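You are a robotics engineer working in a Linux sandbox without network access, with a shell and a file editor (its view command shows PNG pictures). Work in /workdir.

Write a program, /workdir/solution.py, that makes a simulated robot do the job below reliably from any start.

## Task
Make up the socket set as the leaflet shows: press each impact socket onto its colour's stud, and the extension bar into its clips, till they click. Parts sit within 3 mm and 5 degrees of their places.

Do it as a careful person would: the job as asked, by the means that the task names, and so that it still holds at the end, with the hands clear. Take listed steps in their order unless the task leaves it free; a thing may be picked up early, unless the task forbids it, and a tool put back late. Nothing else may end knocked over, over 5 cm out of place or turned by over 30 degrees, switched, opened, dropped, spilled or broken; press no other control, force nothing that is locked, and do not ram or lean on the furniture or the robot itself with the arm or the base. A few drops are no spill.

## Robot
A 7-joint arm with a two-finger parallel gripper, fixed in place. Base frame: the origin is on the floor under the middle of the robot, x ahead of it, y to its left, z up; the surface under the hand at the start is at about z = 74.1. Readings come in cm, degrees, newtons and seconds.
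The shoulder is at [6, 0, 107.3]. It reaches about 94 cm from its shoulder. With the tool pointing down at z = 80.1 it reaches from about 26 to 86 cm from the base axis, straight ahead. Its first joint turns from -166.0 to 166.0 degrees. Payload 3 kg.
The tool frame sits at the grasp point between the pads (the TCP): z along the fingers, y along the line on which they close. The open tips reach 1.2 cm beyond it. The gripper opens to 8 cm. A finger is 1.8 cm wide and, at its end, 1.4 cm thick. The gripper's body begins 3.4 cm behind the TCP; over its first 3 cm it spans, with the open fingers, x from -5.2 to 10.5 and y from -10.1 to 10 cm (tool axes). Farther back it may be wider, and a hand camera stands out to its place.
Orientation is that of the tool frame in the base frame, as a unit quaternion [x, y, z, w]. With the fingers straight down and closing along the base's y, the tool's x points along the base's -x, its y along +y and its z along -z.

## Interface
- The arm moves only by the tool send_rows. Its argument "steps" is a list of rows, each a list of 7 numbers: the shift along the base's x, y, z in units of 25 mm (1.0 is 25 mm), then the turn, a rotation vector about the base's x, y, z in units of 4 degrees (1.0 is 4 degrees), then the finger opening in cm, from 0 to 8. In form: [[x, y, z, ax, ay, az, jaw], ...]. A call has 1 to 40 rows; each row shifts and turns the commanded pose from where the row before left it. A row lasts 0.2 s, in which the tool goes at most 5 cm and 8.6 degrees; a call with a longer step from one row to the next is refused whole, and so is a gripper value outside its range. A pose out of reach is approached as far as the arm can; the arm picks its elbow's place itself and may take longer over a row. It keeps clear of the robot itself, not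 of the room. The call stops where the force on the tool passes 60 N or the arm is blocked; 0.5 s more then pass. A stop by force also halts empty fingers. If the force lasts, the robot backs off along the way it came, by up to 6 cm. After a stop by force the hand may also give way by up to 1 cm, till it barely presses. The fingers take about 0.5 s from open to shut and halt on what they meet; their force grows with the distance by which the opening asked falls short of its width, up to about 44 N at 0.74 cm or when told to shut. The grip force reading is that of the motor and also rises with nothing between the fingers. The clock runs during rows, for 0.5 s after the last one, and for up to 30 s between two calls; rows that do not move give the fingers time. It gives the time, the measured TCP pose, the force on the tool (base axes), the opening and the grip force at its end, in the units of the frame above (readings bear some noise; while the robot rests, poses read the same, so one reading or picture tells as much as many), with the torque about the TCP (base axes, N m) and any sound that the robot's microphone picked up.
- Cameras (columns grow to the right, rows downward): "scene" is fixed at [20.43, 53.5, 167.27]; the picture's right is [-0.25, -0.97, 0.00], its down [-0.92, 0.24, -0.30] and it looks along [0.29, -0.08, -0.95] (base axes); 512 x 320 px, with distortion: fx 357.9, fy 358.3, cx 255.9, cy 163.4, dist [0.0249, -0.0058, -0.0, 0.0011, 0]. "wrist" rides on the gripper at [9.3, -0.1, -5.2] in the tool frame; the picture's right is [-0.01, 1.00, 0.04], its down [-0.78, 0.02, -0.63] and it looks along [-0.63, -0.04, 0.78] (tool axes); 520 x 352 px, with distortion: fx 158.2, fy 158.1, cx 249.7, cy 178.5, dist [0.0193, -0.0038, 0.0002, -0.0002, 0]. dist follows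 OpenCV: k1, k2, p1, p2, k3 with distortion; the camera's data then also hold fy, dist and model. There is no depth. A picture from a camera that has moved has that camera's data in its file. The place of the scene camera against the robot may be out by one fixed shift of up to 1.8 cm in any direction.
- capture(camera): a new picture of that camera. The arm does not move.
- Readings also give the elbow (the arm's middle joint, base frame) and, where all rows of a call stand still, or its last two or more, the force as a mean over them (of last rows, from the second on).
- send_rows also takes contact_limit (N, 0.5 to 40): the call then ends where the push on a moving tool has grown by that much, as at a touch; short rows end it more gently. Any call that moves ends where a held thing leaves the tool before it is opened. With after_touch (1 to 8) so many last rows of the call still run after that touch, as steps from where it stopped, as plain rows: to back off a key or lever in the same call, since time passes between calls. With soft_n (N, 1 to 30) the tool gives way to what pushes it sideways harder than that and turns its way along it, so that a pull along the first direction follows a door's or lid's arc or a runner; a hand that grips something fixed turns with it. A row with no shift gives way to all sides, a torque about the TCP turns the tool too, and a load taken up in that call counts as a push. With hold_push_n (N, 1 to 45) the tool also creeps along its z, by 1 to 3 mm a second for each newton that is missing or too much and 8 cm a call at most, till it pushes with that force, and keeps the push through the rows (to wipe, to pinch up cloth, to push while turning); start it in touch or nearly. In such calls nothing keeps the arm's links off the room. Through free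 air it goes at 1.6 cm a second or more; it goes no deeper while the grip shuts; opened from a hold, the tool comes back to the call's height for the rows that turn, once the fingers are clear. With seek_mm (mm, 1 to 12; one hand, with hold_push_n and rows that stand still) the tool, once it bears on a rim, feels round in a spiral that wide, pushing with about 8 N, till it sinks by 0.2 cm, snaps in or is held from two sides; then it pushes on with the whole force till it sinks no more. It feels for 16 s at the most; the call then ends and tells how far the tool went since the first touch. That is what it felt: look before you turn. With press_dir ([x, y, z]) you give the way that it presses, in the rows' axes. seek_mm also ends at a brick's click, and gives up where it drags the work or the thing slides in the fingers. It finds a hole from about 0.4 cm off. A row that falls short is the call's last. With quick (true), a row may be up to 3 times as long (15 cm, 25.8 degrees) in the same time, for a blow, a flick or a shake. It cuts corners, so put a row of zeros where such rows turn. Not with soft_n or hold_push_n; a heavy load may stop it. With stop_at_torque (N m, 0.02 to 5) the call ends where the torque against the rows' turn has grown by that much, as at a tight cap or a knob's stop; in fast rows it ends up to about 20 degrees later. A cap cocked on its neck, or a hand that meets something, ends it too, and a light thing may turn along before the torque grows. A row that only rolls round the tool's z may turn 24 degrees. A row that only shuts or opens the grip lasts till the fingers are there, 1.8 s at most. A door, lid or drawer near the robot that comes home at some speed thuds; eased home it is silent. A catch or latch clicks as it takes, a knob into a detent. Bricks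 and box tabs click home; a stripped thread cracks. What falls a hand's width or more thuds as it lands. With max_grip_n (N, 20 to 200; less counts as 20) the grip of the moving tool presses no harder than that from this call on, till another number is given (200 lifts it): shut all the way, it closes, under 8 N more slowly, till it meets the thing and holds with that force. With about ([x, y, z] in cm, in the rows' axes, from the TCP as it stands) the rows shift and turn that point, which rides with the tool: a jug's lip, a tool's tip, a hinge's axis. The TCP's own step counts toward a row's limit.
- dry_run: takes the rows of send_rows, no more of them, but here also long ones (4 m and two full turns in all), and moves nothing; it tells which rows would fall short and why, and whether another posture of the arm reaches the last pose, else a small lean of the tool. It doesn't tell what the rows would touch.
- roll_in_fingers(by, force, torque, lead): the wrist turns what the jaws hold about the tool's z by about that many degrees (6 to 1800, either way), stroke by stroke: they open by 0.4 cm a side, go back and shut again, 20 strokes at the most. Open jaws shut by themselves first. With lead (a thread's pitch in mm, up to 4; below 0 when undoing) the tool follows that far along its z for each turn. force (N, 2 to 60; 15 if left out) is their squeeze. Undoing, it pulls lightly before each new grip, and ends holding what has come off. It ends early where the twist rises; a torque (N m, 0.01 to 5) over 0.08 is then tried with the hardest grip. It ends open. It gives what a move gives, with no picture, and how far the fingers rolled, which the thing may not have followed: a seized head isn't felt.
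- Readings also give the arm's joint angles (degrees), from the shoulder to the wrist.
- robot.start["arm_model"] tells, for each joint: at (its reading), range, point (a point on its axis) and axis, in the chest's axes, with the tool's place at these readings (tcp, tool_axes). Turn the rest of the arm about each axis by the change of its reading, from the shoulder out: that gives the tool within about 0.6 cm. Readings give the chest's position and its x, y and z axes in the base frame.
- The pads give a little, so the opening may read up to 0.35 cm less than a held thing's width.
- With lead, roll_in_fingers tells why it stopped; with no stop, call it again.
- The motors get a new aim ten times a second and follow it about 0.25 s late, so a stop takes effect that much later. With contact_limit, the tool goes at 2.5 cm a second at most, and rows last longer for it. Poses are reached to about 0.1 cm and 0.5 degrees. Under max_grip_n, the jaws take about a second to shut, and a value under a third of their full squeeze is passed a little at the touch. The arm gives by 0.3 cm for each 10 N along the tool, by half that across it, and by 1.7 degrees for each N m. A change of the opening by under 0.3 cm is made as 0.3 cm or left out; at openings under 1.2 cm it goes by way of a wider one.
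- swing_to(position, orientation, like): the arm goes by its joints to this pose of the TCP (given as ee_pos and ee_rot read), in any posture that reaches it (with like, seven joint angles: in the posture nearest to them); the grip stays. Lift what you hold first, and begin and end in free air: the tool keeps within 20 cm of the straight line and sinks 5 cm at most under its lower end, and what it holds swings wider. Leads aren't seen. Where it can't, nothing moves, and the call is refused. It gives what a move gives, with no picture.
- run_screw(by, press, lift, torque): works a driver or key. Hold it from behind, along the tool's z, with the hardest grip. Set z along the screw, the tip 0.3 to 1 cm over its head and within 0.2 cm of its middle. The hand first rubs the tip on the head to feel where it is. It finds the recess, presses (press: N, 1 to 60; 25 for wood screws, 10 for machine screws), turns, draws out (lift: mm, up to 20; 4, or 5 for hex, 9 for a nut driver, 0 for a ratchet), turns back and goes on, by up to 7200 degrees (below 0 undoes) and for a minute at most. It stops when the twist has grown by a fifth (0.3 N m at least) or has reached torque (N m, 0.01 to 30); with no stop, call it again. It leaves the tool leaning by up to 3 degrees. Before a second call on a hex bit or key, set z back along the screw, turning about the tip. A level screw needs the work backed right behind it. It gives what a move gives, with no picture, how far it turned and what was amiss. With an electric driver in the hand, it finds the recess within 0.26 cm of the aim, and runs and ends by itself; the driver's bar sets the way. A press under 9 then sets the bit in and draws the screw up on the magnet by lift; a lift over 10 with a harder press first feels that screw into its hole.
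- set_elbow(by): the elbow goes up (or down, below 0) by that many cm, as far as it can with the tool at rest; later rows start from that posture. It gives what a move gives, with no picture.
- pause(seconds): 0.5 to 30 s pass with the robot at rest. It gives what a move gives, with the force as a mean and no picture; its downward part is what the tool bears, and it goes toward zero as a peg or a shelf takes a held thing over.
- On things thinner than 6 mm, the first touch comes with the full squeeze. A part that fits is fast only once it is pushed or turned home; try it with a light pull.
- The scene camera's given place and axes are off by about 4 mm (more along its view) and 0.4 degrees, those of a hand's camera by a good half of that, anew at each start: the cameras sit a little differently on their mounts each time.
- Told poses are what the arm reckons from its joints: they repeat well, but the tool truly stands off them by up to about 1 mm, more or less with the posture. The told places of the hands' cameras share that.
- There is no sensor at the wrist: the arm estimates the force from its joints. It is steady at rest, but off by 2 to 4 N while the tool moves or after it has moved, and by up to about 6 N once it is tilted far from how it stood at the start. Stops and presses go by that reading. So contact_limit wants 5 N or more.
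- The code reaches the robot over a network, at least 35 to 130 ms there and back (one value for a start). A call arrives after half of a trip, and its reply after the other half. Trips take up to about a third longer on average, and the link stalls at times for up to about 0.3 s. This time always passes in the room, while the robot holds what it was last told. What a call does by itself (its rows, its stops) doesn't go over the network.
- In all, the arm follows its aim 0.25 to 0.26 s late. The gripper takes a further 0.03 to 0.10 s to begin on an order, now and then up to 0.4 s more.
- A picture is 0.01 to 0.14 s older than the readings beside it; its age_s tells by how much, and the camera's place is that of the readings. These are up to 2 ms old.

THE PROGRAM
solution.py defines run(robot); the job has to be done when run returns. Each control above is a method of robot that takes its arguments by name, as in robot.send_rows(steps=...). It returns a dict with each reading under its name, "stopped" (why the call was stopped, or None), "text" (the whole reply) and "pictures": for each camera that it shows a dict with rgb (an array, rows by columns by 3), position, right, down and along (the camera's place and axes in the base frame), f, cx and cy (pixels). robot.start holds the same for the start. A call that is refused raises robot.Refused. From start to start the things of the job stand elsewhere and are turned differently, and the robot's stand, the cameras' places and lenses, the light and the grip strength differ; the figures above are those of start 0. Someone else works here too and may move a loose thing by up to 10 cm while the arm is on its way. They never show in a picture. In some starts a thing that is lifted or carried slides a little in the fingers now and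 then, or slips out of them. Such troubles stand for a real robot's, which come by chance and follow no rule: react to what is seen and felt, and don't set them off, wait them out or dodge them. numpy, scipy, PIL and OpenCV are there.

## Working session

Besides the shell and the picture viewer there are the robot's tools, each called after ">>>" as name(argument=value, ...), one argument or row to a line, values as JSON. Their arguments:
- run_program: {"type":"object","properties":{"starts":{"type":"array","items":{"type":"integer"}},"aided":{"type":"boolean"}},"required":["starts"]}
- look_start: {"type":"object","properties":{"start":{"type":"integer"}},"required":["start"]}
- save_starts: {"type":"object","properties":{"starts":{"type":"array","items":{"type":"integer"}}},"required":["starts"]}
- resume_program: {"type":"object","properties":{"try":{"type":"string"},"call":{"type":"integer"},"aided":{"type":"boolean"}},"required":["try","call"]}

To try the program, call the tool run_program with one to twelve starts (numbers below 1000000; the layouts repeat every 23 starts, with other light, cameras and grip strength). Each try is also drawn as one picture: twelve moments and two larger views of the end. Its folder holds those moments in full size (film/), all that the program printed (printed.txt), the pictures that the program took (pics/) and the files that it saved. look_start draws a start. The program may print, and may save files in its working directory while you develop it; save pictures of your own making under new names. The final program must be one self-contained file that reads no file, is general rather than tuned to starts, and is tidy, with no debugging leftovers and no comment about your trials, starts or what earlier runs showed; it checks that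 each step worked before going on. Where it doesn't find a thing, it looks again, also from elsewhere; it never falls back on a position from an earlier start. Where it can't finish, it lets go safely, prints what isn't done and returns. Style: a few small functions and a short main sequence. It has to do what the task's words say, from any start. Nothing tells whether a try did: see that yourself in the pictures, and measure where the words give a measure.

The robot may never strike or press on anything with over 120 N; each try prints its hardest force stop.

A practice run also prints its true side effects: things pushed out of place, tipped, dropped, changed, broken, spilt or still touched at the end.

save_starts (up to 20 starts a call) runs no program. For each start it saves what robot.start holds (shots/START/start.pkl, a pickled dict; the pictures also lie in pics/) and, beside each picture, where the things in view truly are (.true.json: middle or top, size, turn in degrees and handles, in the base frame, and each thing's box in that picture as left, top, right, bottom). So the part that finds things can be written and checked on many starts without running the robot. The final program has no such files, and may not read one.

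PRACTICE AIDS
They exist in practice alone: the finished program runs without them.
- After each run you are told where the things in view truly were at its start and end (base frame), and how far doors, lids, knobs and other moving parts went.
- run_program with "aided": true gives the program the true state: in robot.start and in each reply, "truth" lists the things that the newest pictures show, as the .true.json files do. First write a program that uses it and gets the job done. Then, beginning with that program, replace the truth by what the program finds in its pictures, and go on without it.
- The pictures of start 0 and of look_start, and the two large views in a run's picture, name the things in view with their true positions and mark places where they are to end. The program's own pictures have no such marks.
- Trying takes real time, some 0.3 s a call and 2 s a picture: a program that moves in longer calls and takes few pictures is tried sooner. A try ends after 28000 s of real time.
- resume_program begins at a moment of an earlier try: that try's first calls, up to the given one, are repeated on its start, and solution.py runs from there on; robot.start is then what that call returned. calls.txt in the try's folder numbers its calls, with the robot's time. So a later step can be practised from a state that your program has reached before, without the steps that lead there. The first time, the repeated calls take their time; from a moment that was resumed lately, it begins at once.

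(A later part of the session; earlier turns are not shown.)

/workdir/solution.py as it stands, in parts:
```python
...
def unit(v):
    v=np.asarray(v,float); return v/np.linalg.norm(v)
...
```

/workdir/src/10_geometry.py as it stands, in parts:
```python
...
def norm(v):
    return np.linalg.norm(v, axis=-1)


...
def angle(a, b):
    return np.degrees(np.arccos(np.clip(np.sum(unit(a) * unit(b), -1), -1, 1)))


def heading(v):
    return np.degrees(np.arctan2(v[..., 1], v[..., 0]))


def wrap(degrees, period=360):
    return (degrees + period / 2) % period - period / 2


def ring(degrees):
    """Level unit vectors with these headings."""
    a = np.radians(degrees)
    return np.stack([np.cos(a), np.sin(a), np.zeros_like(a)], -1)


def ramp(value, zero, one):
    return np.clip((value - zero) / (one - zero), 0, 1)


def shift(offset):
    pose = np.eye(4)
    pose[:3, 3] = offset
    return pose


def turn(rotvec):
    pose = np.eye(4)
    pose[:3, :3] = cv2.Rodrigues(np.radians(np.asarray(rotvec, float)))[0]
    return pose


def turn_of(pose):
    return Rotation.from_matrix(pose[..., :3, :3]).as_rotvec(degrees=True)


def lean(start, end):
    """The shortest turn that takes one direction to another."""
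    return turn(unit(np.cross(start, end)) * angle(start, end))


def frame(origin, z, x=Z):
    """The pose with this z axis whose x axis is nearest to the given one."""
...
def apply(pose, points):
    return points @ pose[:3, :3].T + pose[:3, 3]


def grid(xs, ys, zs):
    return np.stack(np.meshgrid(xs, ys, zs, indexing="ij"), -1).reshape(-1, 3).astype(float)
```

```bash
cd /workdir
cat > src/00_head.py <<'EOF'
"""Make up the socket set: each socket onto its colour's stud, then the bar into its clips."""
from collections import namedtuple
from itertools import product

import cv2
import numpy as np
from numpy.linalg import inv
from scipy import ndimage
from scipy.optimize import least_squares
from scipy.spatial.transform import Rotation


class CannotFinish(Exception):
    """The job cannot go on; the message says why."""
EOF
cat > src/20_kit.py <<'EOF'
# ---------------------------------------------------------------- the kit
# Nominal measures; the kit's actual scale is measured on the holder. The holder's frame
# lies in the middle of its top, x along the rows, y toward the row of large sockets.

SOCKETS = {  # in the leaflet's order: radius, length, stud's x and y, colour (white = 1)
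    "24 mm socket": (1.74, 4.0, -2.9, 5.4, (0.16, 0.62, 0.25)),
    "22 mm socket": (1.61, 3.8, -8.7, 5.4, (1.00, 0.45, 0.08)),
    "30 mm socket": (2.16, 4.0, 8.7, 5.4, (1.00, 0.45, 0.68)),
    "27 mm socket": (1.95, 4.0, 2.9, 5.4, (0.45, 0.18, 0.65)),
    "17 mm socket": (1.28, 3.8, -2.9, -0.4, (1.00, 0.78, 0.10)),
    "15 mm socket": (1.25, 3.8, -8.7, -0.4, (1.00, 1.00, 1.00)),
    "21 mm socket": (1.54, 3.8, 8.7, -0.4, (0.12, 0.34, 0.80)),
    "19 mm socket": (1.40, 3.8, 2.9, -0.4, (0.80, 0.14, 0.12)),
}
DISC_MARGIN = 0.3  # a stud's coloured disc is this much wider than its socket
PLATE = np.array([23.7, 16.8, 1.45])
STUD_HEIGHT = 1.3
BOARD_HEIGHT = 0.92
BAND = (0.02, 0.34)  # a socket's coloured band, in socket lengths from its middle
BAR_SECTIONS = [(1.2, -7.0, -4.6), (0.8, -4.6, 5.7), (0.66, 5.7, 7.0)]  # radius, from, to
BAR_SEAT = np.array([0, -5.8, 1.6])
HOLDER_BOXES = ([((0, 0, -PLATE[2] / 2), PLATE / 2)]  # middles and half sizes
                + [((x, -5.8, 1.1), (0.6, 1.3, 1.1)) for x in (-2.5, 2.5)]
                + [((x, y, 0), (0.65, 0.65, STUD_HEIGHT)) for _, _, x, y, _ in SOCKETS.values()])


def solid_gap(*gaps):
    """Signed distance from a solid, given the distances from its crossed slabs."""
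    outside = np.sqrt(sum(np.maximum(gap, 0) ** 2 for gap in gaps))
    return outside + np.minimum(np.maximum.reduce(gaps), 0)


class Part:
    """A socket or the bar. Its frame lies in its middle: z points away from the end with
    the square hole, x at one of that hole's flats."""

    def __init__(self, name, sections, seat, colour=None):
        self.name, self.sections, self.seat, self.colour = name, sections, seat, colour
        self.is_socket = colour is not None
        self.radius, self.length = sections[:, 0].max(), 2 * sections[-1, 2]
        self.pose = None  # where it was last seen closely
        self.leads = []  # (score, pose) of glimpses that are still to be checked
        self.failed_grasps = []
        self.clicked = False

    def gap(self, pose, points):
        local = apply(inv(pose), points)
        out, z = norm(local[..., :2]), local[..., 2]
        return np.minimum.reduce([solid_gap(out - radius, np.maximum(low - z, z - high))
                                  for radius, low, high in self.sections])

    def hull(self):
        return np.vstack([radius * ring(np.arange(0, 360, 30)) + z * Z
                          for radius, low, high in self.sections for z in np.linspace(low, high, 4)])

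    def rest_height(self, axis):
        """How high its middle is over its lowest point."""
        return max(radius * norm(axis[:2]) - min(low * axis[2], high * axis[2])
                   for radius, low, high in self.sections)


def make_parts(scale):
    sockets = [Part(name, scale * np.array([(radius, -length / 2, length / 2)]),
                    shift(scale * np.array([x, y, length / 2])), np.array(colour))
               for name, (radius, length, x, y, colour) in SOCKETS.items()]
    return sockets + [Part("extension bar", scale * np.array(BAR_SECTIONS), frame(scale * BAR_SEAT, X))]
EOF
cat > src/30_arm.py <<'EOF'
# ---------------------------------------------------------------- the arm

DOWN = np.diag([-1.0, 1.0, -1.0, 1.0])
OPEN = 8.0
Posture = namedtuple("Posture", "elbow wrist hinge slack twist roll")


def finger_points(jaw, side):
    """Points on one finger, in the tool frame."""
    return np.vstack([grid([-half, 0, half], side * (jaw / 2 + np.array([0, thick])), [z])
                      for z, half, thick in ((1.2, 0.87, 1.4), (0.3, 0.88, 1.65), (-0.6, 0.9, 1.95),
                                             (-1.6, 1.0, 2.3), (-2.7, 1.05, 2.65))])


def body_points(lens):
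    """Points on the gripper's body, its camera and the last link, in the tool frame."""
    across = np.linspace(-10.1, 10.1, 13)
    return np.vstack([grid([-2.0, 0, 2.0], across, [-3.4]),
                      grid([-5.25, 4.0], across, [-4.65, -9.0]),
                      grid([-2.5, 0, 2.5], [-10.4, 10.4], [-6.0, -9.5]),
                      grid([5.5, 7.0], [-1.5, 1.5], [-5.5]),
                      grid([-8.3], [-3, 0, 3], [-13.0, -16.0]),
                      lens + grid([-1.2, 0.45], [-1.8, 0, 1.8], [-0.05]),
                      lens + grid([1.5], [-1.8, 0, 1.8], [-1.8, -4.0])]
                     + [5 * ring(np.arange(0, 360, 30)) - z * Z for z in (12, 16, 20, 25)])


class Arm:
    """Moves the tool, and knows what the arm can reach."""

    def __init__(self, robot):
        self.robot = robot
        model = robot.start["arm_model"]
        point, axis = np.array(model["point"]), np.array(model["axis"])
        self.shoulder = point[0] + robot.start["chest position"]
        self.upper, self.fore = norm(point[3] - point[0]), norm(point[4] - point[3])
        self.skew = np.radians(angle(point[4] - point[3], axis[4]))
        self.hand_length = (model["tcp"] - point[4]) @ axis[6]
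        self.crank = norm(np.cross(model["tcp"] - point[4], axis[6]))
        self.roll_range = np.array(model["range"][6])
        self.jaw, self.clicks = OPEN, 0
        self.read(robot.start)
        self.aim = self.pose

    def read(self, reply):
        self.pose = shift(reply["ee_pos"])
        self.pose[:3, :3] = Rotation.from_quat(reply["ee_rot"]).as_matrix()
        self.force, self.gap = np.array(reply["ft_force"]), reply["finger_gap"]
        self.joints = np.array(reply["joint angles"])
        self.clicks += any(sound in str(reply.get("heard")) for sound in ("snap", "click"))

    def posture(self, poses):
        """The arm's posture, elbow up, for each of these tool poses."""
        z = poses[..., :3, 2]
        wrist = top = poses[..., :3, 3] - self.hand_length * z - self.shoulder
        for _ in range(4):
            out, span = unit(wrist * [1, 1, 0]), np.clip(norm(wrist), 10, self.upper + self.fore - 1e-6)
            bend = np.arccos((span ** 2 + self.fore ** 2 - self.upper ** 2) / (2 * span * self.fore))
            slope = (np.arcsin(unit(wrist)[..., 2]) - bend)[..., None]
            forearm = out * np.cos(slope - self.skew) + Z * np.sin(slope - self.skew)
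            left, hinge = np.cross(Z, out), np.cross(forearm, z)
            hinge = hinge * np.sign(np.sum(hinge * left, -1))[..., None] + 0.05 * left
            crank = unit(np.cross(z, hinge))
            wrist, hinge = top - self.crank * crank, np.cross(crank, z)
        elbow = wrist - self.fore * (out * np.cos(slope) + Z * np.sin(slope))
        roll = np.degrees(np.arctan2(*(np.sum(hinge * poses[..., :3, i], -1) for i in (0, 1))))
        middle = self.roll_range.mean()
        return Posture(elbow + self.shoulder, wrist + self.shoulder, hinge,
                       self.upper + self.fore - norm(wrist), angle(hinge, left), middle + wrap(roll - middle))

    def strain(self, poses):
        """A cost that grows toward the limits of the arm and is infinite beyond them."""
        posture = self.posture(poses)
        spare_roll = np.minimum(posture.roll - self.roll_range[0], self.roll_range[1] - posture.roll)
        cost = (4 * ramp(posture.slack, 2.5, 0) ** 2 + 4 * ramp(posture.slack, 38, 48)
                + 2 * ramp(spare_roll, 25, 8) + 4 * ramp(posture.twist, 55, 90))
        return np.where((posture.slack < 0.05) | (posture.slack > 48) | (spare_roll < 8), np.inf, cost)

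    def polar(self, pose):
        """Bearing, distance, height, sideways and inward lean, and spin of a tool pose."""
        offset = pose[:3, 3] - self.shoulder
        local = turn(-heading(offset) * Z) @ pose
        tilt = lean(-Z, local[:3, 2])
        roll = self.posture(pose).roll
        spin = wrap(heading((inv(tilt) @ local @ DOWN)[:3, 0]) + roll) - roll
        return np.array([heading(offset), norm(offset[:2]), pose[2, 3], *turn_of(tilt)[:2], spin])

    def from_polar(self, bearing, distance, height, sideways, inward, spin):
        return (shift(self.shoulder * [1, 1, 0]) @ turn(bearing * Z) @ shift([distance, 0, height])
                @ turn([sideways, inward, 0]) @ turn(spin * Z) @ DOWN)

    def path(self, goals, step=4.5):
        """One pose a row through the goals: round the base, and within the wrist's range."""
        poses = [self.aim]
        for goal in goals:
            start, end = self.polar(poses[-1]), self.polar(goal)
            change = end - start
            way = norm(np.array([np.radians(change[0]) * max(start[1], end[1]), *change[1:3]]))
            tilt = np.radians(max(norm(start[3:5]), norm(end[3:5])))
            swing = np.hypot(change[0] + change[5], norm(change[3:5]) + tilt * abs(change[0]))
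            rows = int(np.ceil(max(way / step, swing / 7.5, 1)))
            pace = np.array([0.5] + [1.0] * (rows - 1) + [0.5] if step > 1 and rows > 1 else [1.0] * rows)
            poses += [self.from_polar(*(start + share * change)) for share in np.cumsum(pace) / rows]
        return poses[1:]

    def follow(self, poses, **options):
        """Send one row for each pose; tells whether the tool went the whole way."""
        for first in range(0, len(poses), 40):
            chunk = poses[first:first + 40]
            rows = [np.r_[(b - a)[:3, 3] / 2.5, turn_of(b @ inv(a)) / 4, self.jaw].tolist()
                    for a, b in zip([self.aim] + chunk, chunk)]
            reply = self.robot.send_rows(steps=rows, **options)
            self.read(reply)
            if reply["stopped"] or "out of reach" in reply["text"]:
                self.aim = self.pose
                return False
            self.aim = chunk[-1]
        return True

    def move(self, goal, step=2.0, **options):
        return self.follow(self.path([goal], step), **options)

    def set_jaw(self, opening):
        self.jaw = float(min(opening, OPEN))
        self.follow([self.aim] * 2)
EOF
cat > src/40_view.py <<'EOF'
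# ---------------------------------------------------------------- pictures


class Camera:
    """What is learnt about a camera: its white, and the errors of its told data
    (shift, turn, and shift of the picture's centre)."""

    def __init__(self):
        self.white = np.full(3, 200.0)
        self.error = np.zeros(8)


class View:
    """One picture, with the means to go between it and the base frame."""

    def __init__(self, picture, camera):
        self.camera, self.rgb = camera, picture["rgb"].astype(np.float32)
        self.told = frame(picture["position"], np.array(picture["along"]), np.array(picture["right"]))
        self.focal = np.array([picture["f"], picture.get("fy", picture["f"])])
        self.centre = np.array([picture["cx"], picture["cy"]]) - 0.5
        self.distortion = np.array(picture.get("dist", np.zeros(5)), float)

    @property
    def pose(self):
        return self.told @ shift(self.camera.error[:3]) @ turn(self.camera.error[3:6])

    @property
    def eye(self):
        return apply(self.told, self.camera.error[:3])

    def project(self, points):
        local = apply(inv(self.pose), points)
        x, y = (local[..., i] / np.maximum(local[..., 2], 0.01) for i in (0, 1))
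        k1, k2, p1, p2, k3 = self.distortion
        r = np.minimum(x * x + y * y, 7.0)
        gain = 1 + r * (k1 + r * (k2 + r * k3)) + 2 * np.clip(p1 * y + p2 * x, -0.1, 0.1)
        flat = np.stack([x * gain + p2 * r, y * gain + p1 * r], -1)
        return flat * self.focal + self.centre + self.camera.error[6:]

    def cover(self, points):
        """A mask of what the convex hull of these points covers."""
        corners = np.clip(self.project(points), -5000, 5000).round().astype(np.int32)
        mask = np.zeros(self.rgb.shape[:2], np.uint8)
        return cv2.fillConvexPoly(mask, cv2.convexHull(corners), 1) > 0

    def blank_hand(self, tool, jaw):
        """Mark the pixels that show the gripper itself as unknown."""
        for side in (-1, 1):
            finger = finger_points(jaw, side)
            for piece in (finger[:18], np.vstack([finger[12:], finger[-6:] - Z])):
                self.rgb[self.cover(apply(tool, piece))] = np.nan
        self.rgb[self.cover(apply(tool, grid([2.0], np.linspace(-11, 11, 9), [-3.4, -9])))] = np.nan


def sample(image, pixels):
    """The image's values at these pixels; NaN outside of it."""
    flat = pixels.reshape(-1, 2).astype(np.float32)
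    rows = np.resize(flat, (len(flat) // 1024 + 1, 1024, 2))
    values = cv2.remap(image, rows, None, cv2.INTER_LINEAR, borderValue=(np.nan,) * 4)
    return values.reshape(-1, *image.shape[2:])[:len(flat)].reshape(pixels.shape[:-1] + image.shape[2:])
EOF
cat > src/70_plan.py <<'EOF'
# ---------------------------------------------------------------- planning

STANDOFF = 4.5  # the hand takes its last look from this far before a grasp
TRAVEL_HEIGHT = 7.2  # of the lowest point of hand and load over the table
Grasp = namedtuple("Grasp", "pose width jaw cost")


def crowding(job, poses, jaw, load=None):
    """A cost for each tool pose that grows as hand or wrist come near to anything but the load."""
    def gap(points):
        placed = points @ poses[:, :3, :3].transpose(0, 2, 1) + poses[:, None, :3, 3]
        return job.bench.gap(placed, load).min(1), job.bench.clutter_gap(placed).min(1)

    fingers, finger_clutter = gap(np.vstack([finger_points(jaw, -1), finger_points(jaw, 1)]))
    body, body_clutter = gap(job.body)
    posture = job.arm.posture(poses)
    back = unit(posture.elbow - posture.wrist)
    joints = np.stack([posture.wrist + aside * posture.hinge + along * back
                       for aside, along in ((0, 0), (7.5, 0), (6, 8), (3, 16), (0, 24))], 1)
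    wrist = job.bench.gap(joints, load).min(1) - 5.5
    cost = (3 * ramp(fingers, 0.6, 0) ** 2 + 6 * ramp(np.minimum(body, wrist), 1.8, 0) ** 2
            + 5 * ramp(np.minimum(finger_clutter, body_clutter), 0.8, -0.5))
    return np.where((fingers < 0.15) | (body < 0.4) | (wrist < 0.4), np.inf, cost)


def pose_cost(job, poses, jaw, load=None):
    poses = np.array(poses)
    cost = job.arm.strain(poses)
    reachable = np.isfinite(cost)
    if reachable.any():
        cost[reachable] += crowding(job, poses[reachable], jaw, load)
    return cost


def effort(arm, start, poses):
    """A small cost for turning the hand from one pose to each of the others."""
    poses = np.array(poses)
    roll = abs(arm.posture(poses).roll - arm.posture(start).roll)
    return (roll + 2 * angle(poses[:, :3, 2], start[:3, 2])) / 300


def plan_route(job, goal):
    """Rows to the goal: up, across and down, drawn in toward the base as far as tall things ask."""
    arm, bench = job.arm, job.bench
    jaw = max(arm.gap, arm.jaw)
    points = np.vstack([job.body, finger_points(jaw, -1), finger_points(jaw, 1)]
                       + ([apply(job.grip, job.load.hull())] if job.load else []))
    ends = np.array([arm.polar(arm.aim), arm.polar(goal)])
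    hang = max(-(points @ pose[2, :3]).min() for pose in [arm.aim] + arm.path([goal]))
    ends[:, 2] = np.maximum(ends[:, 2], bench.table + TRAVEL_HEIGHT + hang)
    routes = []
    for farthest, rise in ((np.inf, 0), (70, 0), (62, 0), (54, 0), (54, 6), (46, 6)):
        inner = ends + [0, 0, rise, 0, 0, 0]
        inner[:, 1] = np.minimum(inner[:, 1], farthest)
        stops = [arm.from_polar(*stop) for stop in (ends[0], *inner, ends[1])] + [goal]
        stops = [b for a, b in zip([arm.aim] + stops, stops) if not np.allclose(a, b)] or [goal]
        route = arm.path(stops, 3.5 if job.load else 4.5)
        room = min(bench.barrier_gap(apply(pose, points)).min() for pose in route)
        stretch = arm.posture(np.array(route)).slack.min()
        routes.append((len(route) / 100 - min(room, 2.5) - 5 * min(stretch, 0.3), route))
    return min(routes, key=lambda entry: entry[0])[1]


def plan_view(job, target, distance=17.0, unlike=(), spins=range(-90, 181, 45), slant=35.0):
    """A tool pose that shows the target well, and from another side than the views in `unlike`."""
    arm = job.arm
    poses, costs = [], []
    for inward, nod, spin, aside, farther in product((0, -20, -40), (0, 25), spins, (12, 25, 36), (0, 4, 9, 16)):
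        pose = arm.from_polar(heading(target - arm.shoulder), 0, 0, 0, inward, spin) @ turn(nod * Y)
        sight = (pose @ turn(-aside * Y))[:3, 2]
        pose[:3, 3] = target - (distance + farther) * sight - pose[:3, :3] @ job.lens
        poses.append(pose)
        costs.append(farther / 4 + abs(angle(sight, -Z) - slant) / 15 + abs(aside - 30) / 25
                     + sum(3 * ramp(angle(sight, target - view.eye), 45, 0) for view in unlike))
    costs = costs + pose_cost(job, poses, OPEN, job.load) + effort(arm, arm.aim, poses)
    costs += 6 * ramp(np.array(poses)[:, 2, 3] - job.bench.table, TRAVEL_HEIGHT + 1.5, TRAVEL_HEIGHT - 1)
    return poses[np.argmin(costs)] if np.isfinite(costs.min()) else None


def socket_grasps(part):
    """Yields (tool pose, width, cost): across the socket from all sides, and by its two ends."""
    upright = part.pose[2, 2] > 0.9
    base = part.pose if upright else frame(part.pose[:3, 3], part.pose[:3, 2])
    top = part.length / 2 - 0.7
    for around, slant, flip in product(range(0, 360, 15), (0, 15, 30, 40, 45, 50, 60, 75, 90, 110, 130, 140), (0, 180)):
        side = base @ turn(around * Z)
        hand = turn(slant * Y) @ DOWN @ turn(flip * Z)
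        if (side @ hand)[2, 2] > -0.58 or (slant == 0 and flip):
            continue
        along = top if slant <= 60 else -top if part.pose[2, 2] < -0.5 else 0
        for out in (0, 0.3, 0.6) if slant else (0,):
            yield side @ shift([out, 0, along]) @ hand, 2 * part.radius, out
    if abs(part.pose[2, 2]) < 0.5:
        for around, skew, flip, out in product(range(-50, 51, 10), (0, -20, 20), (90, -90), (0.1, 0.5)):
            hand = turn(skew * X) @ turn(around * Z) @ turn(90 * Y) @ DOWN @ turn(flip * Z)
            width = part.length + (0.6 if skew else 0)
            yield base @ shift(out * X) @ hand, width, 1.5 + out + abs(skew) / 5


def bar_grasps(part):
    """Yields (tool pose, width, cost): across the shaft, near its middle."""
    level = frame(part.pose[:3, 3], part.pose[:3, 2])
    roll = wrap(heading((inv(level) @ part.pose)[:3, 0]), 90)
    for around, slant, flip, along in product((roll, roll / 2, 0, -20, 20, -35, 35), range(50, 131, 20), (0, 180),
                                              (-0.3, -3.0, 2.5)):
        hand = turn(slant * Y) @ DOWN @ turn(flip * Z)
        facing_hole = hand[2, 0] < 0
        cost = abs(around - roll) / 30 + abs(slant - 90) / 15 + abs(along) + (0 if facing_hole else 1.5)
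        yield level @ turn(around * Z) @ shift([0.4, 0, along]) @ hand, 2 * part.sections[1, 0], cost


def rate_grasps(job, part):
    """The feasible grasps of the part where it lies, the cheapest first."""
    poses, widths, costs = map(np.array, zip(*(socket_grasps if part.is_socket else bar_grasps)(part)))
    costs = costs + effort(job.arm, job.arm.aim, poses)
    for failed in part.failed_grasps:
        costs += 4 * ramp(norm(turn_of(poses @ inv(failed))), 40, 0) * (norm((poses - failed)[:, :3, 3]) < 3)
    grasps = []
    for width, (play, price) in product(set(widths), ((1.6, 0), (0.8, 1))):
        same = widths == width
        total = costs[same] + price + pose_cost(job, poses[same], width + play)
        grasps += [Grasp(pose, width, width + play, cost) for pose, cost in zip(poses[same], total) if cost < np.inf]
    return sorted(grasps, key=lambda grasp: grasp.cost)


def seat_places(job, part, grip):
    """Yields (part pose, cost) for the four ways in which the part fits its seat."""
    if not part.is_socket and abs(inv(grip)[2, 3]) > 1.2:
        return
    for quarter in range(0, 360, 90):
        place = job.bench.holder @ part.seat @ turn(quarter * Z)
        tilt = angle((place @ inv(grip))[:3, 2], -Z)
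        if tilt < 25:
            yield place, tilt / 2.5 if part.is_socket else tilt / 10


def standing_places(job, part, grip):
    """Yields (part pose, cost) for standing a socket on the free spot; a slight lean rights itself."""
    slant = angle(grip[:3, 2], -Z)
    if not part.is_socket or slant > 56:
        return
    for spin, tip in product(range(0, 360, 30), (0, 6, 12) if slant > 25 else (0,)):
        place = turn(spin * Z) @ turn(tip * unit(np.cross(inv(grip)[:3, 2], -Z)))
        yield shift(job.spot + part.rest_height(place[:3, 2]) * Z) @ place, 7 + tip / 6


def lying_places(job, part, grip):
    """Yields (part pose, cost) for laying the part on the free spot, across the arm's direction."""
    axis = grip[:3, 2]
    if abs(axis[2]) > 0.8:
        return
    held = inv(frame(grip[:3, 3], axis, -Z)) @ grip
    for side, off in product((-90, 90), (0, -20, 20, -40, 40)):
        direction = ring(heading(job.spot - job.arm.shoulder) + side + off)
        place = frame(job.spot + part.radius * Z, direction)
        next_grasp = place @ shift([0.6, 0, 1.2]) @ turn(45 * Y) @ DOWN
        sequel = min(pose_cost(job, [next_grasp], 4.0, part)[0], 12) if part.is_socket else 0
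        yield place @ held, 15 + abs(off) / 40 + sequel / 2


def plan_place(job, part, grip, start, kinds):
    """The cheapest (cost, part pose, kind) at which the part, so gripped, can be put."""
    options = [(place, cost, kind) for kind in kinds for place, cost in kind(job, part, grip)]
    if not options:
        return np.inf, None, None
    places, costs, kinds = zip(*options)
    tools = np.array(places) @ inv(grip)
    width = part.length if abs(grip[1, 2]) > 0.7 else 2 * part.sections[len(part.sections) // 2, 0]
    costs = costs + pose_cost(job, tools, width + 0.8, part) + effort(job.arm, start, tools)
    best = np.argmin(costs)
    return costs[best], places[best], kinds[best]


def plan_grasp(job, part):
    """The grasp that brings the part to its seat, or else a step nearer to that; or None."""
    best, least, tried = None, np.inf, {}
    for grasp in rate_grasps(job, part):
        if grasp.cost >= least:
            break
        grip = inv(grasp.pose) @ part.pose
        family = tuple(np.round(grip[:3, 2], 1))
        tried[family] = tried.get(family, 0) + 1
        if tried[family] > (3 if part.is_socket and grip[2, 2] > -0.9 else 30):
            continue
        before = pose_cost(job, [grasp.pose @ shift(-back * Z) for back in (1.5, 3, STANDOFF)], grasp.jaw)
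        cost = grasp.cost + before.max() / 4 + plan_place(job, part, grip, grasp.pose, ALL_PLACES)[0]
        if cost < least:
            best, least = grasp, cost
    return best


ALL_PLACES = (seat_places, standing_places, lying_places)
EOF
cat > src/60_bench.py <<'EOF'
# ---------------------------------------------------------------- the bench

CELL = 0.4
MAP_CORNER = np.array([-20.0, -110.0])
MAP_SHAPE = (350, 550)
CLUTTER_HEIGHT = 6.0
BARRIER_LEAN = 19.0  # a leaflet's face leans back by this much


class Bench:
    """What is known of the table and of the things on it."""

    def __init__(self, holder, scale):
        self.holder, self.scale = holder, scale
        self.table = holder[2, 3] - scale * PLATE[2]
        self.parts = make_parts(scale)
        self.cells = grid(*(corner + CELL * np.arange(n) for corner, n in zip(MAP_CORNER, MAP_SHAPE)),
                          [self.table]).reshape(*MAP_SHAPE, 3)
        self.bare, self.boards, self.clutter = np.zeros((3, *MAP_SHAPE), bool)
        self.board_distance = self.clutter_distance = np.full(MAP_SHAPE, 99, np.float32)
        self.barriers = []  # (pose at the middle of the foot with x inward, half width)

    def read_map(self, layer, points):
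        return np.nan_to_num(sample(layer, ((points[..., :2] - MAP_CORNER) / CELL)[..., ::-1]), nan=99)

    def barrier_gap(self, points):
        gap = np.full(points.shape[:-1], 99.0)
        for pose, half_width in self.barriers:
            local = apply(inv(pose), points)
            front = -local @ turn(BARRIER_LEAN * Y)[:3, 0]
            gap = np.minimum(gap, solid_gap(front, abs(local[..., 1]) - half_width, local[..., 2] - 30))
        return gap

    def clutter_gap(self, points):
        return solid_gap(self.read_map(self.clutter_distance, points), points[..., 2] - self.table - CLUTTER_HEIGHT)

    def holder_gap(self, points):
        local = apply(inv(self.holder), points) / self.scale
        return self.scale * np.minimum.reduce([solid_gap(*np.moveaxis(abs(local - middle) - half, -1, 0))
                                               for middle, half in HOLDER_BOXES])

    def gap(self, points, without=None):
        """Distance of each point from the nearest known thing."""
        height = points[..., 2] - self.table
        boards = solid_gap(self.read_map(self.board_distance, points), height - self.scale * BOARD_HEIGHT)
        gap = np.minimum.reduce([height, boards, self.barrier_gap(points)])
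        near = (height < 12) & (norm(points - self.holder[:3, 3]) < 22)
        gap[near] = np.minimum(gap[near], self.holder_gap(points[near]))
        for part in self.parts:
            if part is not without and part.pose is not None:
                near = norm(points - part.pose[:3, 3]) < part.length / 2 + 8
                gap[near] = np.minimum(gap[near], part.gap(part.pose, points[near]))
        return gap

    def free_spot(self, part, shoulder):
        """A place on bare table, well within reach, with room for the hand round it."""
        free = self.bare & (self.holder_gap(self.cells) > 0)
        for other in self.parts:
            if other.pose is not None:
                under = norm((self.cells - other.pose[:3, 3])[..., :2]) < other.length / 2 + 1.5
                free = free | (under & ~self.boards) if other is part else free & ~under
        room = np.minimum(ndimage.distance_transform_edt(free) * CELL, self.holder_gap(self.cells))
        distance = norm((self.cells - shoulder)[..., :2])
        merit = (np.minimum(room, 13) + np.minimum(room, part.length / 2 + 4) * 3
                 + np.minimum(self.barrier_gap(self.cells), 25)
                 - (distance - 54) ** 2 / 40 - norm(self.cells - self.holder[:3, 3]) / 15)
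        return self.cells.reshape(-1, 3)[np.argmax(merit)]
EOF
cat > dev/collect.py <<'EOF'

import pickle, time
TN={'fifteen':15,'seventeen':17,'nineteen':19,'twenty-one':21,'twenty-two':22,'twenty-four':24,'twenty-seven':27,'thirty':30}
def tname(t):
    return 'extension bar' if 'extension' in t['name'] else '%d mm socket'%TN[t['name'].split('-milli')[0]] if 'impact' in t['name'] else t['name']
def tpose(t):
    c=np.array(t['centre'],float); y=float(t['yaw'])
    if 'extension' in t['name']: return frame(c,ring(y))
    return frame(c,ring(y-90)) if t['tilt']>60 else frame(c,Z,ring(y))
class J: pass
def run(robot):
    job=J(); arm=job.arm=Arm(robot); job.load=None; D=[]; T={}; log=open('log.txt','w')
    cam=Camera(); job.lens=apply(inv(arm.pose),robot.start['pictures']['wrist']['position']); job.body=body_points(job.lens)
    T.update({tname(t):t for t in robot.start['truth']})
    h=T['socket holder']; S=h['size'][0]/23.67
    b=job.bench=Bench(shift([*h['centre'][:2],h['foot_top_z'][0]+1.45*S])@turn(h['yaw']*Z),S)
    def snap(tag):
        r=robot.capture(camera='wrist'); T.update({tname(t):t for t in r['truth']})
        D.append(dict(tag=tag,pic=r['pictures']['wrist'],tool=arm.pose,gap=arm.gap,truth=r['truth'],all=dict(T)))
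        for p in b.parts:
            if p.name in T: p.pose=tpose(T[p.name])
        for t in r['truth']:
            if t['name']=='leaflet' and not any(norm(q[:2,3]-t['centre'][:2])<15 for q,_ in b.barriers):
                n=ring(t['yaw']+90.); b.barriers.append((frame(np.r_[t['centre'][:2],b.table]-n*t['size'][1]/2,Z,n),t['size'][0]/2))
            if 'board' in t['name']:
                l=apply(inv(shift(t['centre'])@turn(t['yaw']*Z)),b.cells)
                b.board_distance=np.minimum(b.board_distance,solid_gap(abs(l[...,0])-t['size'][0]/2,abs(l[...,1])-t['size'][1]/2)).astype(np.float32)
    def travel(goal):
        ok=arm.follow(plan_route(job,goal)); p=arm.posture(goal)
        print('go',ok,arm.polar(goal).round(0),'slack %.1f roll %.0f twist %.0f'%(p.slack,p.roll,p.twist),arm.joints.round(0),(arm.pose-goal)[:3,3].round(2),turn_of(arm.pose@inv(goal)).round(1),file=log,flush=True)
        return ok
    a0=heading(b.holder[:3,3]-arm.shoulder)
    sg=1 if arm.polar(arm.pose)[0]<a0 else -1
    for da,r,z,t in ((-36,52,104,10),(-12,56,104,10),(12,56,104,10),(36,52,104,10),(25,36,98,25),(-25,36,98,25)):
        travel(arm.from_polar(a0+sg*da,r,z,0,t,0)); snap('survey')
    print('barriers',len(b.barriers),file=log)
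    for spin,slant in ((-90,30),(0,5),(0,50),(90,10),(170,25)):
        travel(plan_view(job,b.holder[:3,3],17,spins=[spin],slant=slant)); snap('holder')
    b.bare=(b.board_distance>0)&(b.cells@ring(a0)>25)
    for p in b.parts:
        arm.jaw=8.; travel(plan_view(job,p.pose[:3,3])); snap('look '+p.name)
        t0=time.process_time(); job.spot=b.free_spot(p,arm.shoulder); g=plan_grasp(job,p)
        if g is None: print('NO GRASP',p.name,file=log); print('NO GRASP',p.name); continue
        pl=plan_place(job,p,inv(g.pose)@p.pose,g.pose,ALL_PLACES)
        print('PLAN',p.name,'%.1f %.1f'%(g.cost,pl[0]),pl[2].__name__,(inv(g.pose)@p.pose)[:3,2].round(2),'t %.1f'%(time.process_time()-t0),file=log)
        arm.jaw=float(g.jaw); old=p.pose; travel(g.pose@shift(-STANDOFF*Z)); snap('pre '+p.name)
        if norm((old-p.pose)[:3,3])>0.2 or 5<T[p.name]['tilt']<60 and p.is_socket: continue
        if not p.is_socket and T[p.name]['tilt']!=10: continue
        ok=arm.move(g.pose,0.4,contact_limit=8); print('  approach',ok,(arm.pose-g.pose)[:3,3].round(2),'slack %.2f'%arm.posture(g.pose).slack,file=log)
        if ok:
            arm.set_jaw(0); print('  gap %.2f of %.2f'%(arm.gap,g.width),file=log); arm.move(shift(3*Z)@g.pose); snap('hand '+p.name)
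            arm.move(shift(0.03*Z)@g.pose,0.6); arm.set_jaw(g.jaw)
        arm.move(g.pose@shift(-STANDOFF*Z))
    pickle.dump(D,open('data.pkl','wb'))
EOF
cat > dev/build.sh <<'EOF'
#!/bin/bash
# usage: build.sh [hook files...]  -> solution.py (and dev/lib.py without hooks)
cd /workdir
python3 - "$@" <<'PY'
import glob,sys
s='\n\n\n'.join(open(f).read().strip('\n') for f in sorted(glob.glob('src/*.py')))+'\n'
open('dev/lib.py','w').write(s)
open('solution.py','w').write(s+''.join(open(f).read() for f in sys.argv[1:]))
PY
python3 -c "import ast;ast.parse(open('solution.py').read())"
EOF
chmod +x dev/build.sh; dev/build.sh dev/collect.py; cat > dev/fake.py <<'EOF'
# kinematics-free stand-in, to catch exceptions before a real run
import sys,pickle,json,numpy as np,os
sys.path.insert(0,'/workdir'); import solution as s
class R:
    def __init__(o,n):
        o.start=pickle.load(open(f'/workdir/shots/{n}/start.pkl','rb')); o.start['truth']=json.load(open(f'/workdir/shots/{n}/pics/000_scene.true.json'))['things']; o.r=dict(o.start)
    def capture(o,camera): return o.r
    def send_rows(o,steps,**k):
        for r in steps:
            r=np.array(r); assert s.norm(r[:3])*2.5<5 and s.norm(r[3:6])*4<8.6,r
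            o.r['ee_pos']=o.r['ee_pos']+r[:3]*2.5; o.r['ee_rot']=(s.Rotation.from_rotvec(r[3:6]*4,degrees=True)*s.Rotation.from_quat(o.r['ee_rot'])).as_quat()
        return o.r
os.chdir('/tmp'); s.run(R(int(sys.argv[1])))
EOF
time python3 dev/fake.py 5; grep -v "^go\|gap" /tmp/log.txt
```

```text
barriers 0
PLAN 24 mm socket 2.0 7.2 standing_places [ 0.64  0.   -0.77] t 0.6
  approach True [0. 0. 0.] slack 1.07
PLAN 22 mm socket 3.7 0.0 seat_places [ 0.  0. -1.] t 1.3
  approach True [0. 0. 0.] slack 0.15
PLAN 30 mm socket 0.0 0.0 seat_places [ 0.  0. -1.] t 0.3
  approach True [-0. -0.  0.] slack 18.92
PLAN 27 mm socket 2.9 7.2 standing_places [ 0.71 -0.   -0.71] t 0.6
PLAN 17 mm socket 3.1 9.4 standing_places [-0.77 -0.   -0.64] t 2.0
  approach True [ 0. -0.  0.] slack 0.88
PLAN 15 mm socket 0.6 21.3 lying_places [-1. -0. -0.] t 2.5
  approach True [ 0. -0.  0.] slack 37.31
PLAN 21 mm socket 3.3 7.4 standing_places [ 0.77 -0.   -0.64] t 2.6
  approach True [ 0. -0.  0.] slack 11.66
PLAN 19 mm socket 0.8 9.7 standing_places [-0.77 -0.   -0.64] t 2.6
  approach True [ 0. -0.  0.] slack 7.11
PLAN extension bar 1.0 0.3 seat_places [-1. -0. -0.] t 0.2
  approach True [ 0. -0.  0.] slack 25.56
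real	0m14.716s
user	0m14.569s
sys	0m0.248s
```

>>> run_program(
  starts=[5,8],
  aided=true,
)

```text
start 5: the program ran to its end; ended at 191 s after 115 calls; force stops 0; side effects: none; picture: runs/011_start5/film.png
truly, at the start (base frame, cm): socket holder middle [54.0, 16.5, 75.6], turned -4.0 degrees; fifteen-millimetre impact socket middle [47.4, -3.3, 75.0], turned 20.0 degrees; seventeen-millimetre impact socket middle [81.3, 25.8, 75.0], turned 7.0 degrees; nineteen-millimetre impact socket middle [77.0, 0.4, 76.1], turned -175.0 degrees; twenty-one-millimetre impact socket middle [65.7, 44.9, 76.2], turned -66.0 degrees; twenty-two-millimetre impact socket middle [66.8, 51.9, 75.7], turned -93.0 degrees; twenty-four-millimetre impact socket middle [93.8, -11.3, 75.8], turned -1.0 degrees; twenty-seven-millimetre impact socket middle [79.6, 50.5, 76.3], turned -67.0 degrees; thirty-millimetre impact socket middle [61.8, -24.6, 75.8], turned -132.0 degrees; long extension bar middle [59.9, -4.4, 76.3], turned -100.0 degrees
truly, at the end (base frame, cm): socket holder middle [54.0, 16.5, 75.6], turned -4.0 degrees; fifteen-millimetre impact socket middle [47.4, -3.3, 75.0], turned 20.0 degrees; seventeen-millimetre impact socket middle [81.3, 26.0, 75.0], turned 7.0 degrees; nineteen-millimetre impact socket middle [77.0, 0.4, 76.1], turned -175.0 degrees; twenty-one-millimetre impact socket middle [65.6, 45.3, 76.3], turned -67.0 degrees; twenty-two-millimetre impact socket middle [66.8, 52.0, 75.7], turned -93.0 degrees; twenty-four-millimetre impact socket middle [93.8, -11.2, 75.8], turned -1.0 degrees; twenty-seven-millimetre impact socket middle [79.6, 50.5, 76.3], turned -67.0 degrees; thirty-millimetre impact socket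 middle [61.9, -24.6, 75.8], turned -132.0 degrees; long extension bar middle [59.9, -4.4, 76.3], turned -100.0 degrees; socket set parts board middle [68.7, -6.0, 74.9], turned -100.0 degrees; leaflet middle [96.7, 18.1, 85.9], turned -88.0 degrees; socket set parts board middle [69.0, 38.9, 74.1], turned -88.0 degrees

start 8: the program ran to its end; ended at 163 s after 112 calls; force stops 0; side effects: none; picture: runs/011_start8/film.png
truly, at the start (base frame, cm): socket holder middle [62.8, -0.9, 75.0], turned -178.0 degrees; fifteen-millimetre impact socket middle [58.4, 12.8, 75.3], turned -23.0 degrees; seventeen-millimetre impact socket middle [82.4, 14.1, 74.4], turned -4.0 degrees; nineteen-millimetre impact socket middle [69.5, -13.7, 74.6], turned -61.0 degrees; twenty-one-millimetre impact socket middle [78.5, 28.0, 74.7], turned -160.0 degrees; twenty-two-millimetre impact socket middle [69.9, -21.5, 76.0], turned 123.0 degrees; twenty-four-millimetre impact socket middle [58.4, -14.4, 75.2], turned 145.0 degrees; twenty-seven-millimetre impact socket middle [78.6, -3.2, 75.2], turned -122.0 degrees; thirty-millimetre impact socket middle [47.3, 20.4, 76.1], turned 4.0 degrees; long extension bar middle [67.2, 19.1, 75.7], turned 95.0 degrees; socket set parts board middle [58.9, 18.3, 74.3], turned 95.0 degrees; pump crank middle [50.0, 47.1, 77.2], turned -84.0 degrees; shaft cap middle [58.9, 42.1, 74.8], turned -84.0 degrees; priming stopper middle [57.3, 47.6, 75.3], turned -84.0 degrees; wing nut middle [67.3, 42.7, 75.1], turned -89.0 degrees; wing nut middle [63.8, 47.4, 75.1], turned -114.0 degrees
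truly, at the end (base frame, cm): socket holder middle [62.8, -0.9, 75.0], turned -178.0 degrees; fifteen-millimetre impact socket middle [58.5, 12.9, 75.3], turned -23.0 degrees; seventeen-millimetre impact socket middle [82.4, 14.1, 74.4], turned -4.0 degrees; nineteen-millimetre impact socket middle [69.5, -13.6, 74.6], turned -61.0 degrees; twenty-one-millimetre impact socket middle [78.5, 28.0, 74.7], turned -160.0 degrees; twenty-two-millimetre impact socket middle [70.0, -21.5, 76.0], turned 123.0 degrees; twenty-four-millimetre impact socket middle [58.5, -14.4, 75.2], turned 145.0 degrees; twenty-seven-millimetre impact socket middle [78.6, -3.2, 75.2], turned -122.0 degrees; thirty-millimetre impact socket middle [47.5, 20.4, 76.1], turned 5.0 degrees; long extension bar middle [67.3, 19.1, 75.7], turned 95.0 degrees; socket set parts board middle [59.0, 18.3, 74.3], turned 95.0 degrees; wing nut middle [67.3, 42.7, 75.1], turned -89.0 degrees; shaft cap middle [58.9, 42.1, 74.8], turned -84.0 degrees; wing nut middle [63.8, 47.4, 75.1], turned -114.0 degrees; wing nut middle [70.2, 48.6, 75.1], turned -64.0 degrees; priming stopper middle [57.3, 47.6, 75.3], turned -84.0 degrees
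NO GRASP 17 mm socket
```

```bash
cd /workdir; sed -n '5,42p' runs/011_start5/log.txt | tr -s ' ' | cut -c1-170; grep -c "go False" runs/011_start*/log.txt; grep PLAN runs/011_start8/log.txt
```

```text
go True [-6. 36. 98. -0. 25. 0.] slack 32.9 roll 0 twist 0 [ 31. -13. -36. 142. -6. 74. 6.] [-0.05 0.04 0.01] [ 0.1 -0.1 0.2]
go True [44. 36. 98. 0. 25. 0.] slack 32.9 roll 0 twist 0 [ 54. -10. -10. 142. -1. 73. 1.] [ 0.03 0.06 -0.02] [ 0.2 0.2 -0. ]
barriers 1
go True [ 16. 50. 86. 0. 0. -87.] slack 30.5 roll 87 twist 0 [ 43. 16. -25. 137. 13. 30. 78.] [ 0.06 -0.01 0.01] [-0. 0.2 -0. ]
go True [18. 57. 84. -0. 25. 1.] slack 14.0 roll -0 twist 0 [ 25. 36. -7. 100. 4. 69. -3.] [ 0.01 -0.02 -0.05] [ 0. -0.1 0.2]
go True [ 18. 48. 83. 0. -15. 1.] slack 37.3 roll -3 twist 3 [ 22. 14. -2. 150. 10. 1. -9.] [-0.06 0.05 -0.02] [0. 0.1 0.2]
go True [ 23. 51. 83. -25. 2. 86.] slack 26.8 roll -50 twist 38 [ 44. 22. -17. 130. -31. 38. -54.] [0.07 0.05 0.04] [-0.1 -0. 0.2]
go True [ 20. 49. 86. 0. 0. 169.] slack 32.0 roll -169 twist 0 [ 12. 12. 8. 140. -4. 28. -166.] [ 0.05 -0.04 -0. ] [-0.1 -0.2 0.2]
go True [ -6. 81. 83. -1. -40. 134.] slack 7.9 roll -173 twist 42 [ -3. 56. -3. 86. 9. -2. -140.] [ 0.01 -0.01 0.03] [-0. -0. -0.1]
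PLAN 24 mm socket 6.2 7.9 standing_places [ 0.77 0. -0.64] t 0.3
go True [ -9. 85. 80. 31. -39. -142.] slack 2.7 roll 84 twist 71 [-8. 69. -6. 58. 78. 33. 81.] [ 0.07 -0.02 0.03] [-0.3 -0.3 0.1]
 approach True [0.03 0.03 0.05] slack 0.16
 gap 3.69 of 3.73
go True [ 39. 76. 85. 1. -20. -88.] slack 11.1 roll 87 twist 1 [ 54. 47. -17. 90. 26. 26. 72.] [ 0.12 -0.06 -0.05] [-0. 0.2 0.2]
PLAN 22 mm socket 3.7 0.0 seat_places [ 0. 0. -1.] t 1.2
go True [ 40. 80. 82. 0. 0. -88.] slack 0.6 roll 88 twist 0 [ 48. 73. -18. 41. 19. 68. 83.] [0.11 0. 0.12] [ 0.3 0.1 -0.2]
 approach True [0.13 0. 0. ] slack 0.15
 gap 3.45 of 3.46
go True [-23. 60. 85. 0. 0. -91.] slack 20.3 roll 91 twist 0 [ 16. 37. -41. 113. 35. 43. 68.] [ 0.02 -0.03 -0.01] [0.1 0.1 0.2]
PLAN 30 mm socket 0.0 0.0 seat_places [ 0. 0. -1.] t 0.3
go True [-24. 61. 82. 0. 0. -78.] slack 19.5 roll 78 twist 0 [ 11. 40. -36. 112. 36. 40. 55.] [ 0.04 -0.08 -0.02] [ 0.1 -0.1 0.2]
 approach True [ 0.11 -0.11 -0.11] slack 18.92
 gap 4.65 of 4.64
go True [ 33. 85. 86. 1. -20. -89.] slack 1.9 roll 88 twist 1 [ 43. 67. -19. 52. 24. 44. 79.] [ 0.06 -0.06 -0.17] [-0.2 0.2 0.1]
PLAN 27 mm socket 3.8 7.1 standing_places [ 0.71 -0. -0.71] t 0.5
go True [ 35. 86. 81. -9. -44. 168.] slack 3.0 roll -112 twist 61 [ 32. 68. -0. 63. -54. 8. -120.] [-0.01 0.07 -0.05] [-0.2 0.1 0. ]
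go True [ 21. 77. 85. -1. -20. 88.] slack 10.4 roll -87 twist 1 [ 13. 47. 9. 89. -14. 25. -79.] [-0.02 0.07 -0.08] [-0.2 0.2 0.1]
PLAN 17 mm socket 3.6 21.2 lying_places [ 0. 1. -0.] t 0.6
go True [ 19. 78. 80. -4. -20. 168.] slack 8.0 roll -160 twist 9 [ 5. 58. 18. 79. -38. 29. -144.] [ 0.11 0.04 -0.07] [-0.3 -0.2 -0.1]
 approach True [ 0.08 0.11 -0.04] slack 5.73
 gap 4.08 of 4.08
go True [ -5. 42. 84. 0. 0. 135.] slack 38.3 roll -135 twist 0 [ -27. 8. 21. 152. -8. 21. -129.] [ 0.06 0.12 -0.08] [ 0.1 -0. 0.3]
PLAN 15 mm socket 0.5 21.3 lying_places [ 1. -0. -0.] t 2.2
go True [ -5. 42. 80. 0. 0. 115.] slack 38.5 roll -115 twist 0 [ -21. 15. 14. 152. -14. 14. -105.] [ 0.08 0.09 -0.09] [0.1 0.2 0.4]
 approach True [ 0.14 0.1 -0.1 ] slack 37.31
 gap 2.58 of 2.68
go True [ 37. 76. 85. 0. 0. 135.] slack 5.2 roll -135 twist 0 [ 19. 57. 28. 68. -27. 61. -123.] [ 0.14 0.07 -0.03] [-0.3 0.1 -0.1]
PLAN 21 mm socket 2.9 8.6 standing_places [-0.64 -0. -0.77] t 2.2
runs/011_start5/log.txt:0
runs/011_start8/log.txt:0
PLAN 24 mm socket 0.1 0.1 seat_places [ 0.  0. -1.] t 0.4
PLAN 22 mm socket 0.0 0.1 seat_places [ 0.  0. -1.] t 0.3
PLAN 30 mm socket 0.0 0.1 seat_places [ 0.  0. -1.] t 0.3
PLAN 27 mm socket 0.4 0.1 seat_places [ 0.  0. -1.] t 0.3
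PLAN 15 mm socket 0.9 21.1 lying_places [ 1.  0. -0.] t 1.7
PLAN 21 mm socket 0.6 21.0 lying_places [-1. -0. -0.] t 1.4
PLAN 19 mm socket 1.0 21.3 lying_places [0.94 0.   0.34] t 1.5
PLAN extension bar 0.4 0.3 seat_places [-1. -0. -0.] t 0.2
```

```bash
cd /workdir; python3 - <<'EOF'
s=open('src/30_arm.py').read()
s=s.replace('''    def follow(self, poses, **options):
        """Send one row for each pose; tells whether the tool went the whole way."""''','''    def follow(self, poses, free=True, **options):
        """Send one row for each pose; tells whether the tool went the whole way. After a move
        that ends in free air, the reckoned aim is drawn toward the measured pose."""''')
s=s.replace('''            self.aim = chunk[-1]
        return True
''','''            self.aim = chunk[-1]
        if free:
            error = inv(self.aim) @ self.pose
            self.aim = self.aim @ shift(0.4 * error[:3, 3]) @ turn(0.4 * turn_of(error))
        return True
''')
s=s.replace("self.follow([self.aim] * 2)","self.follow([self.aim] * 2, free=False)")
open('src/30_arm.py','w').write(s)
EOF
dev/build.sh dev/collect.py
```

```text
(no output)
```

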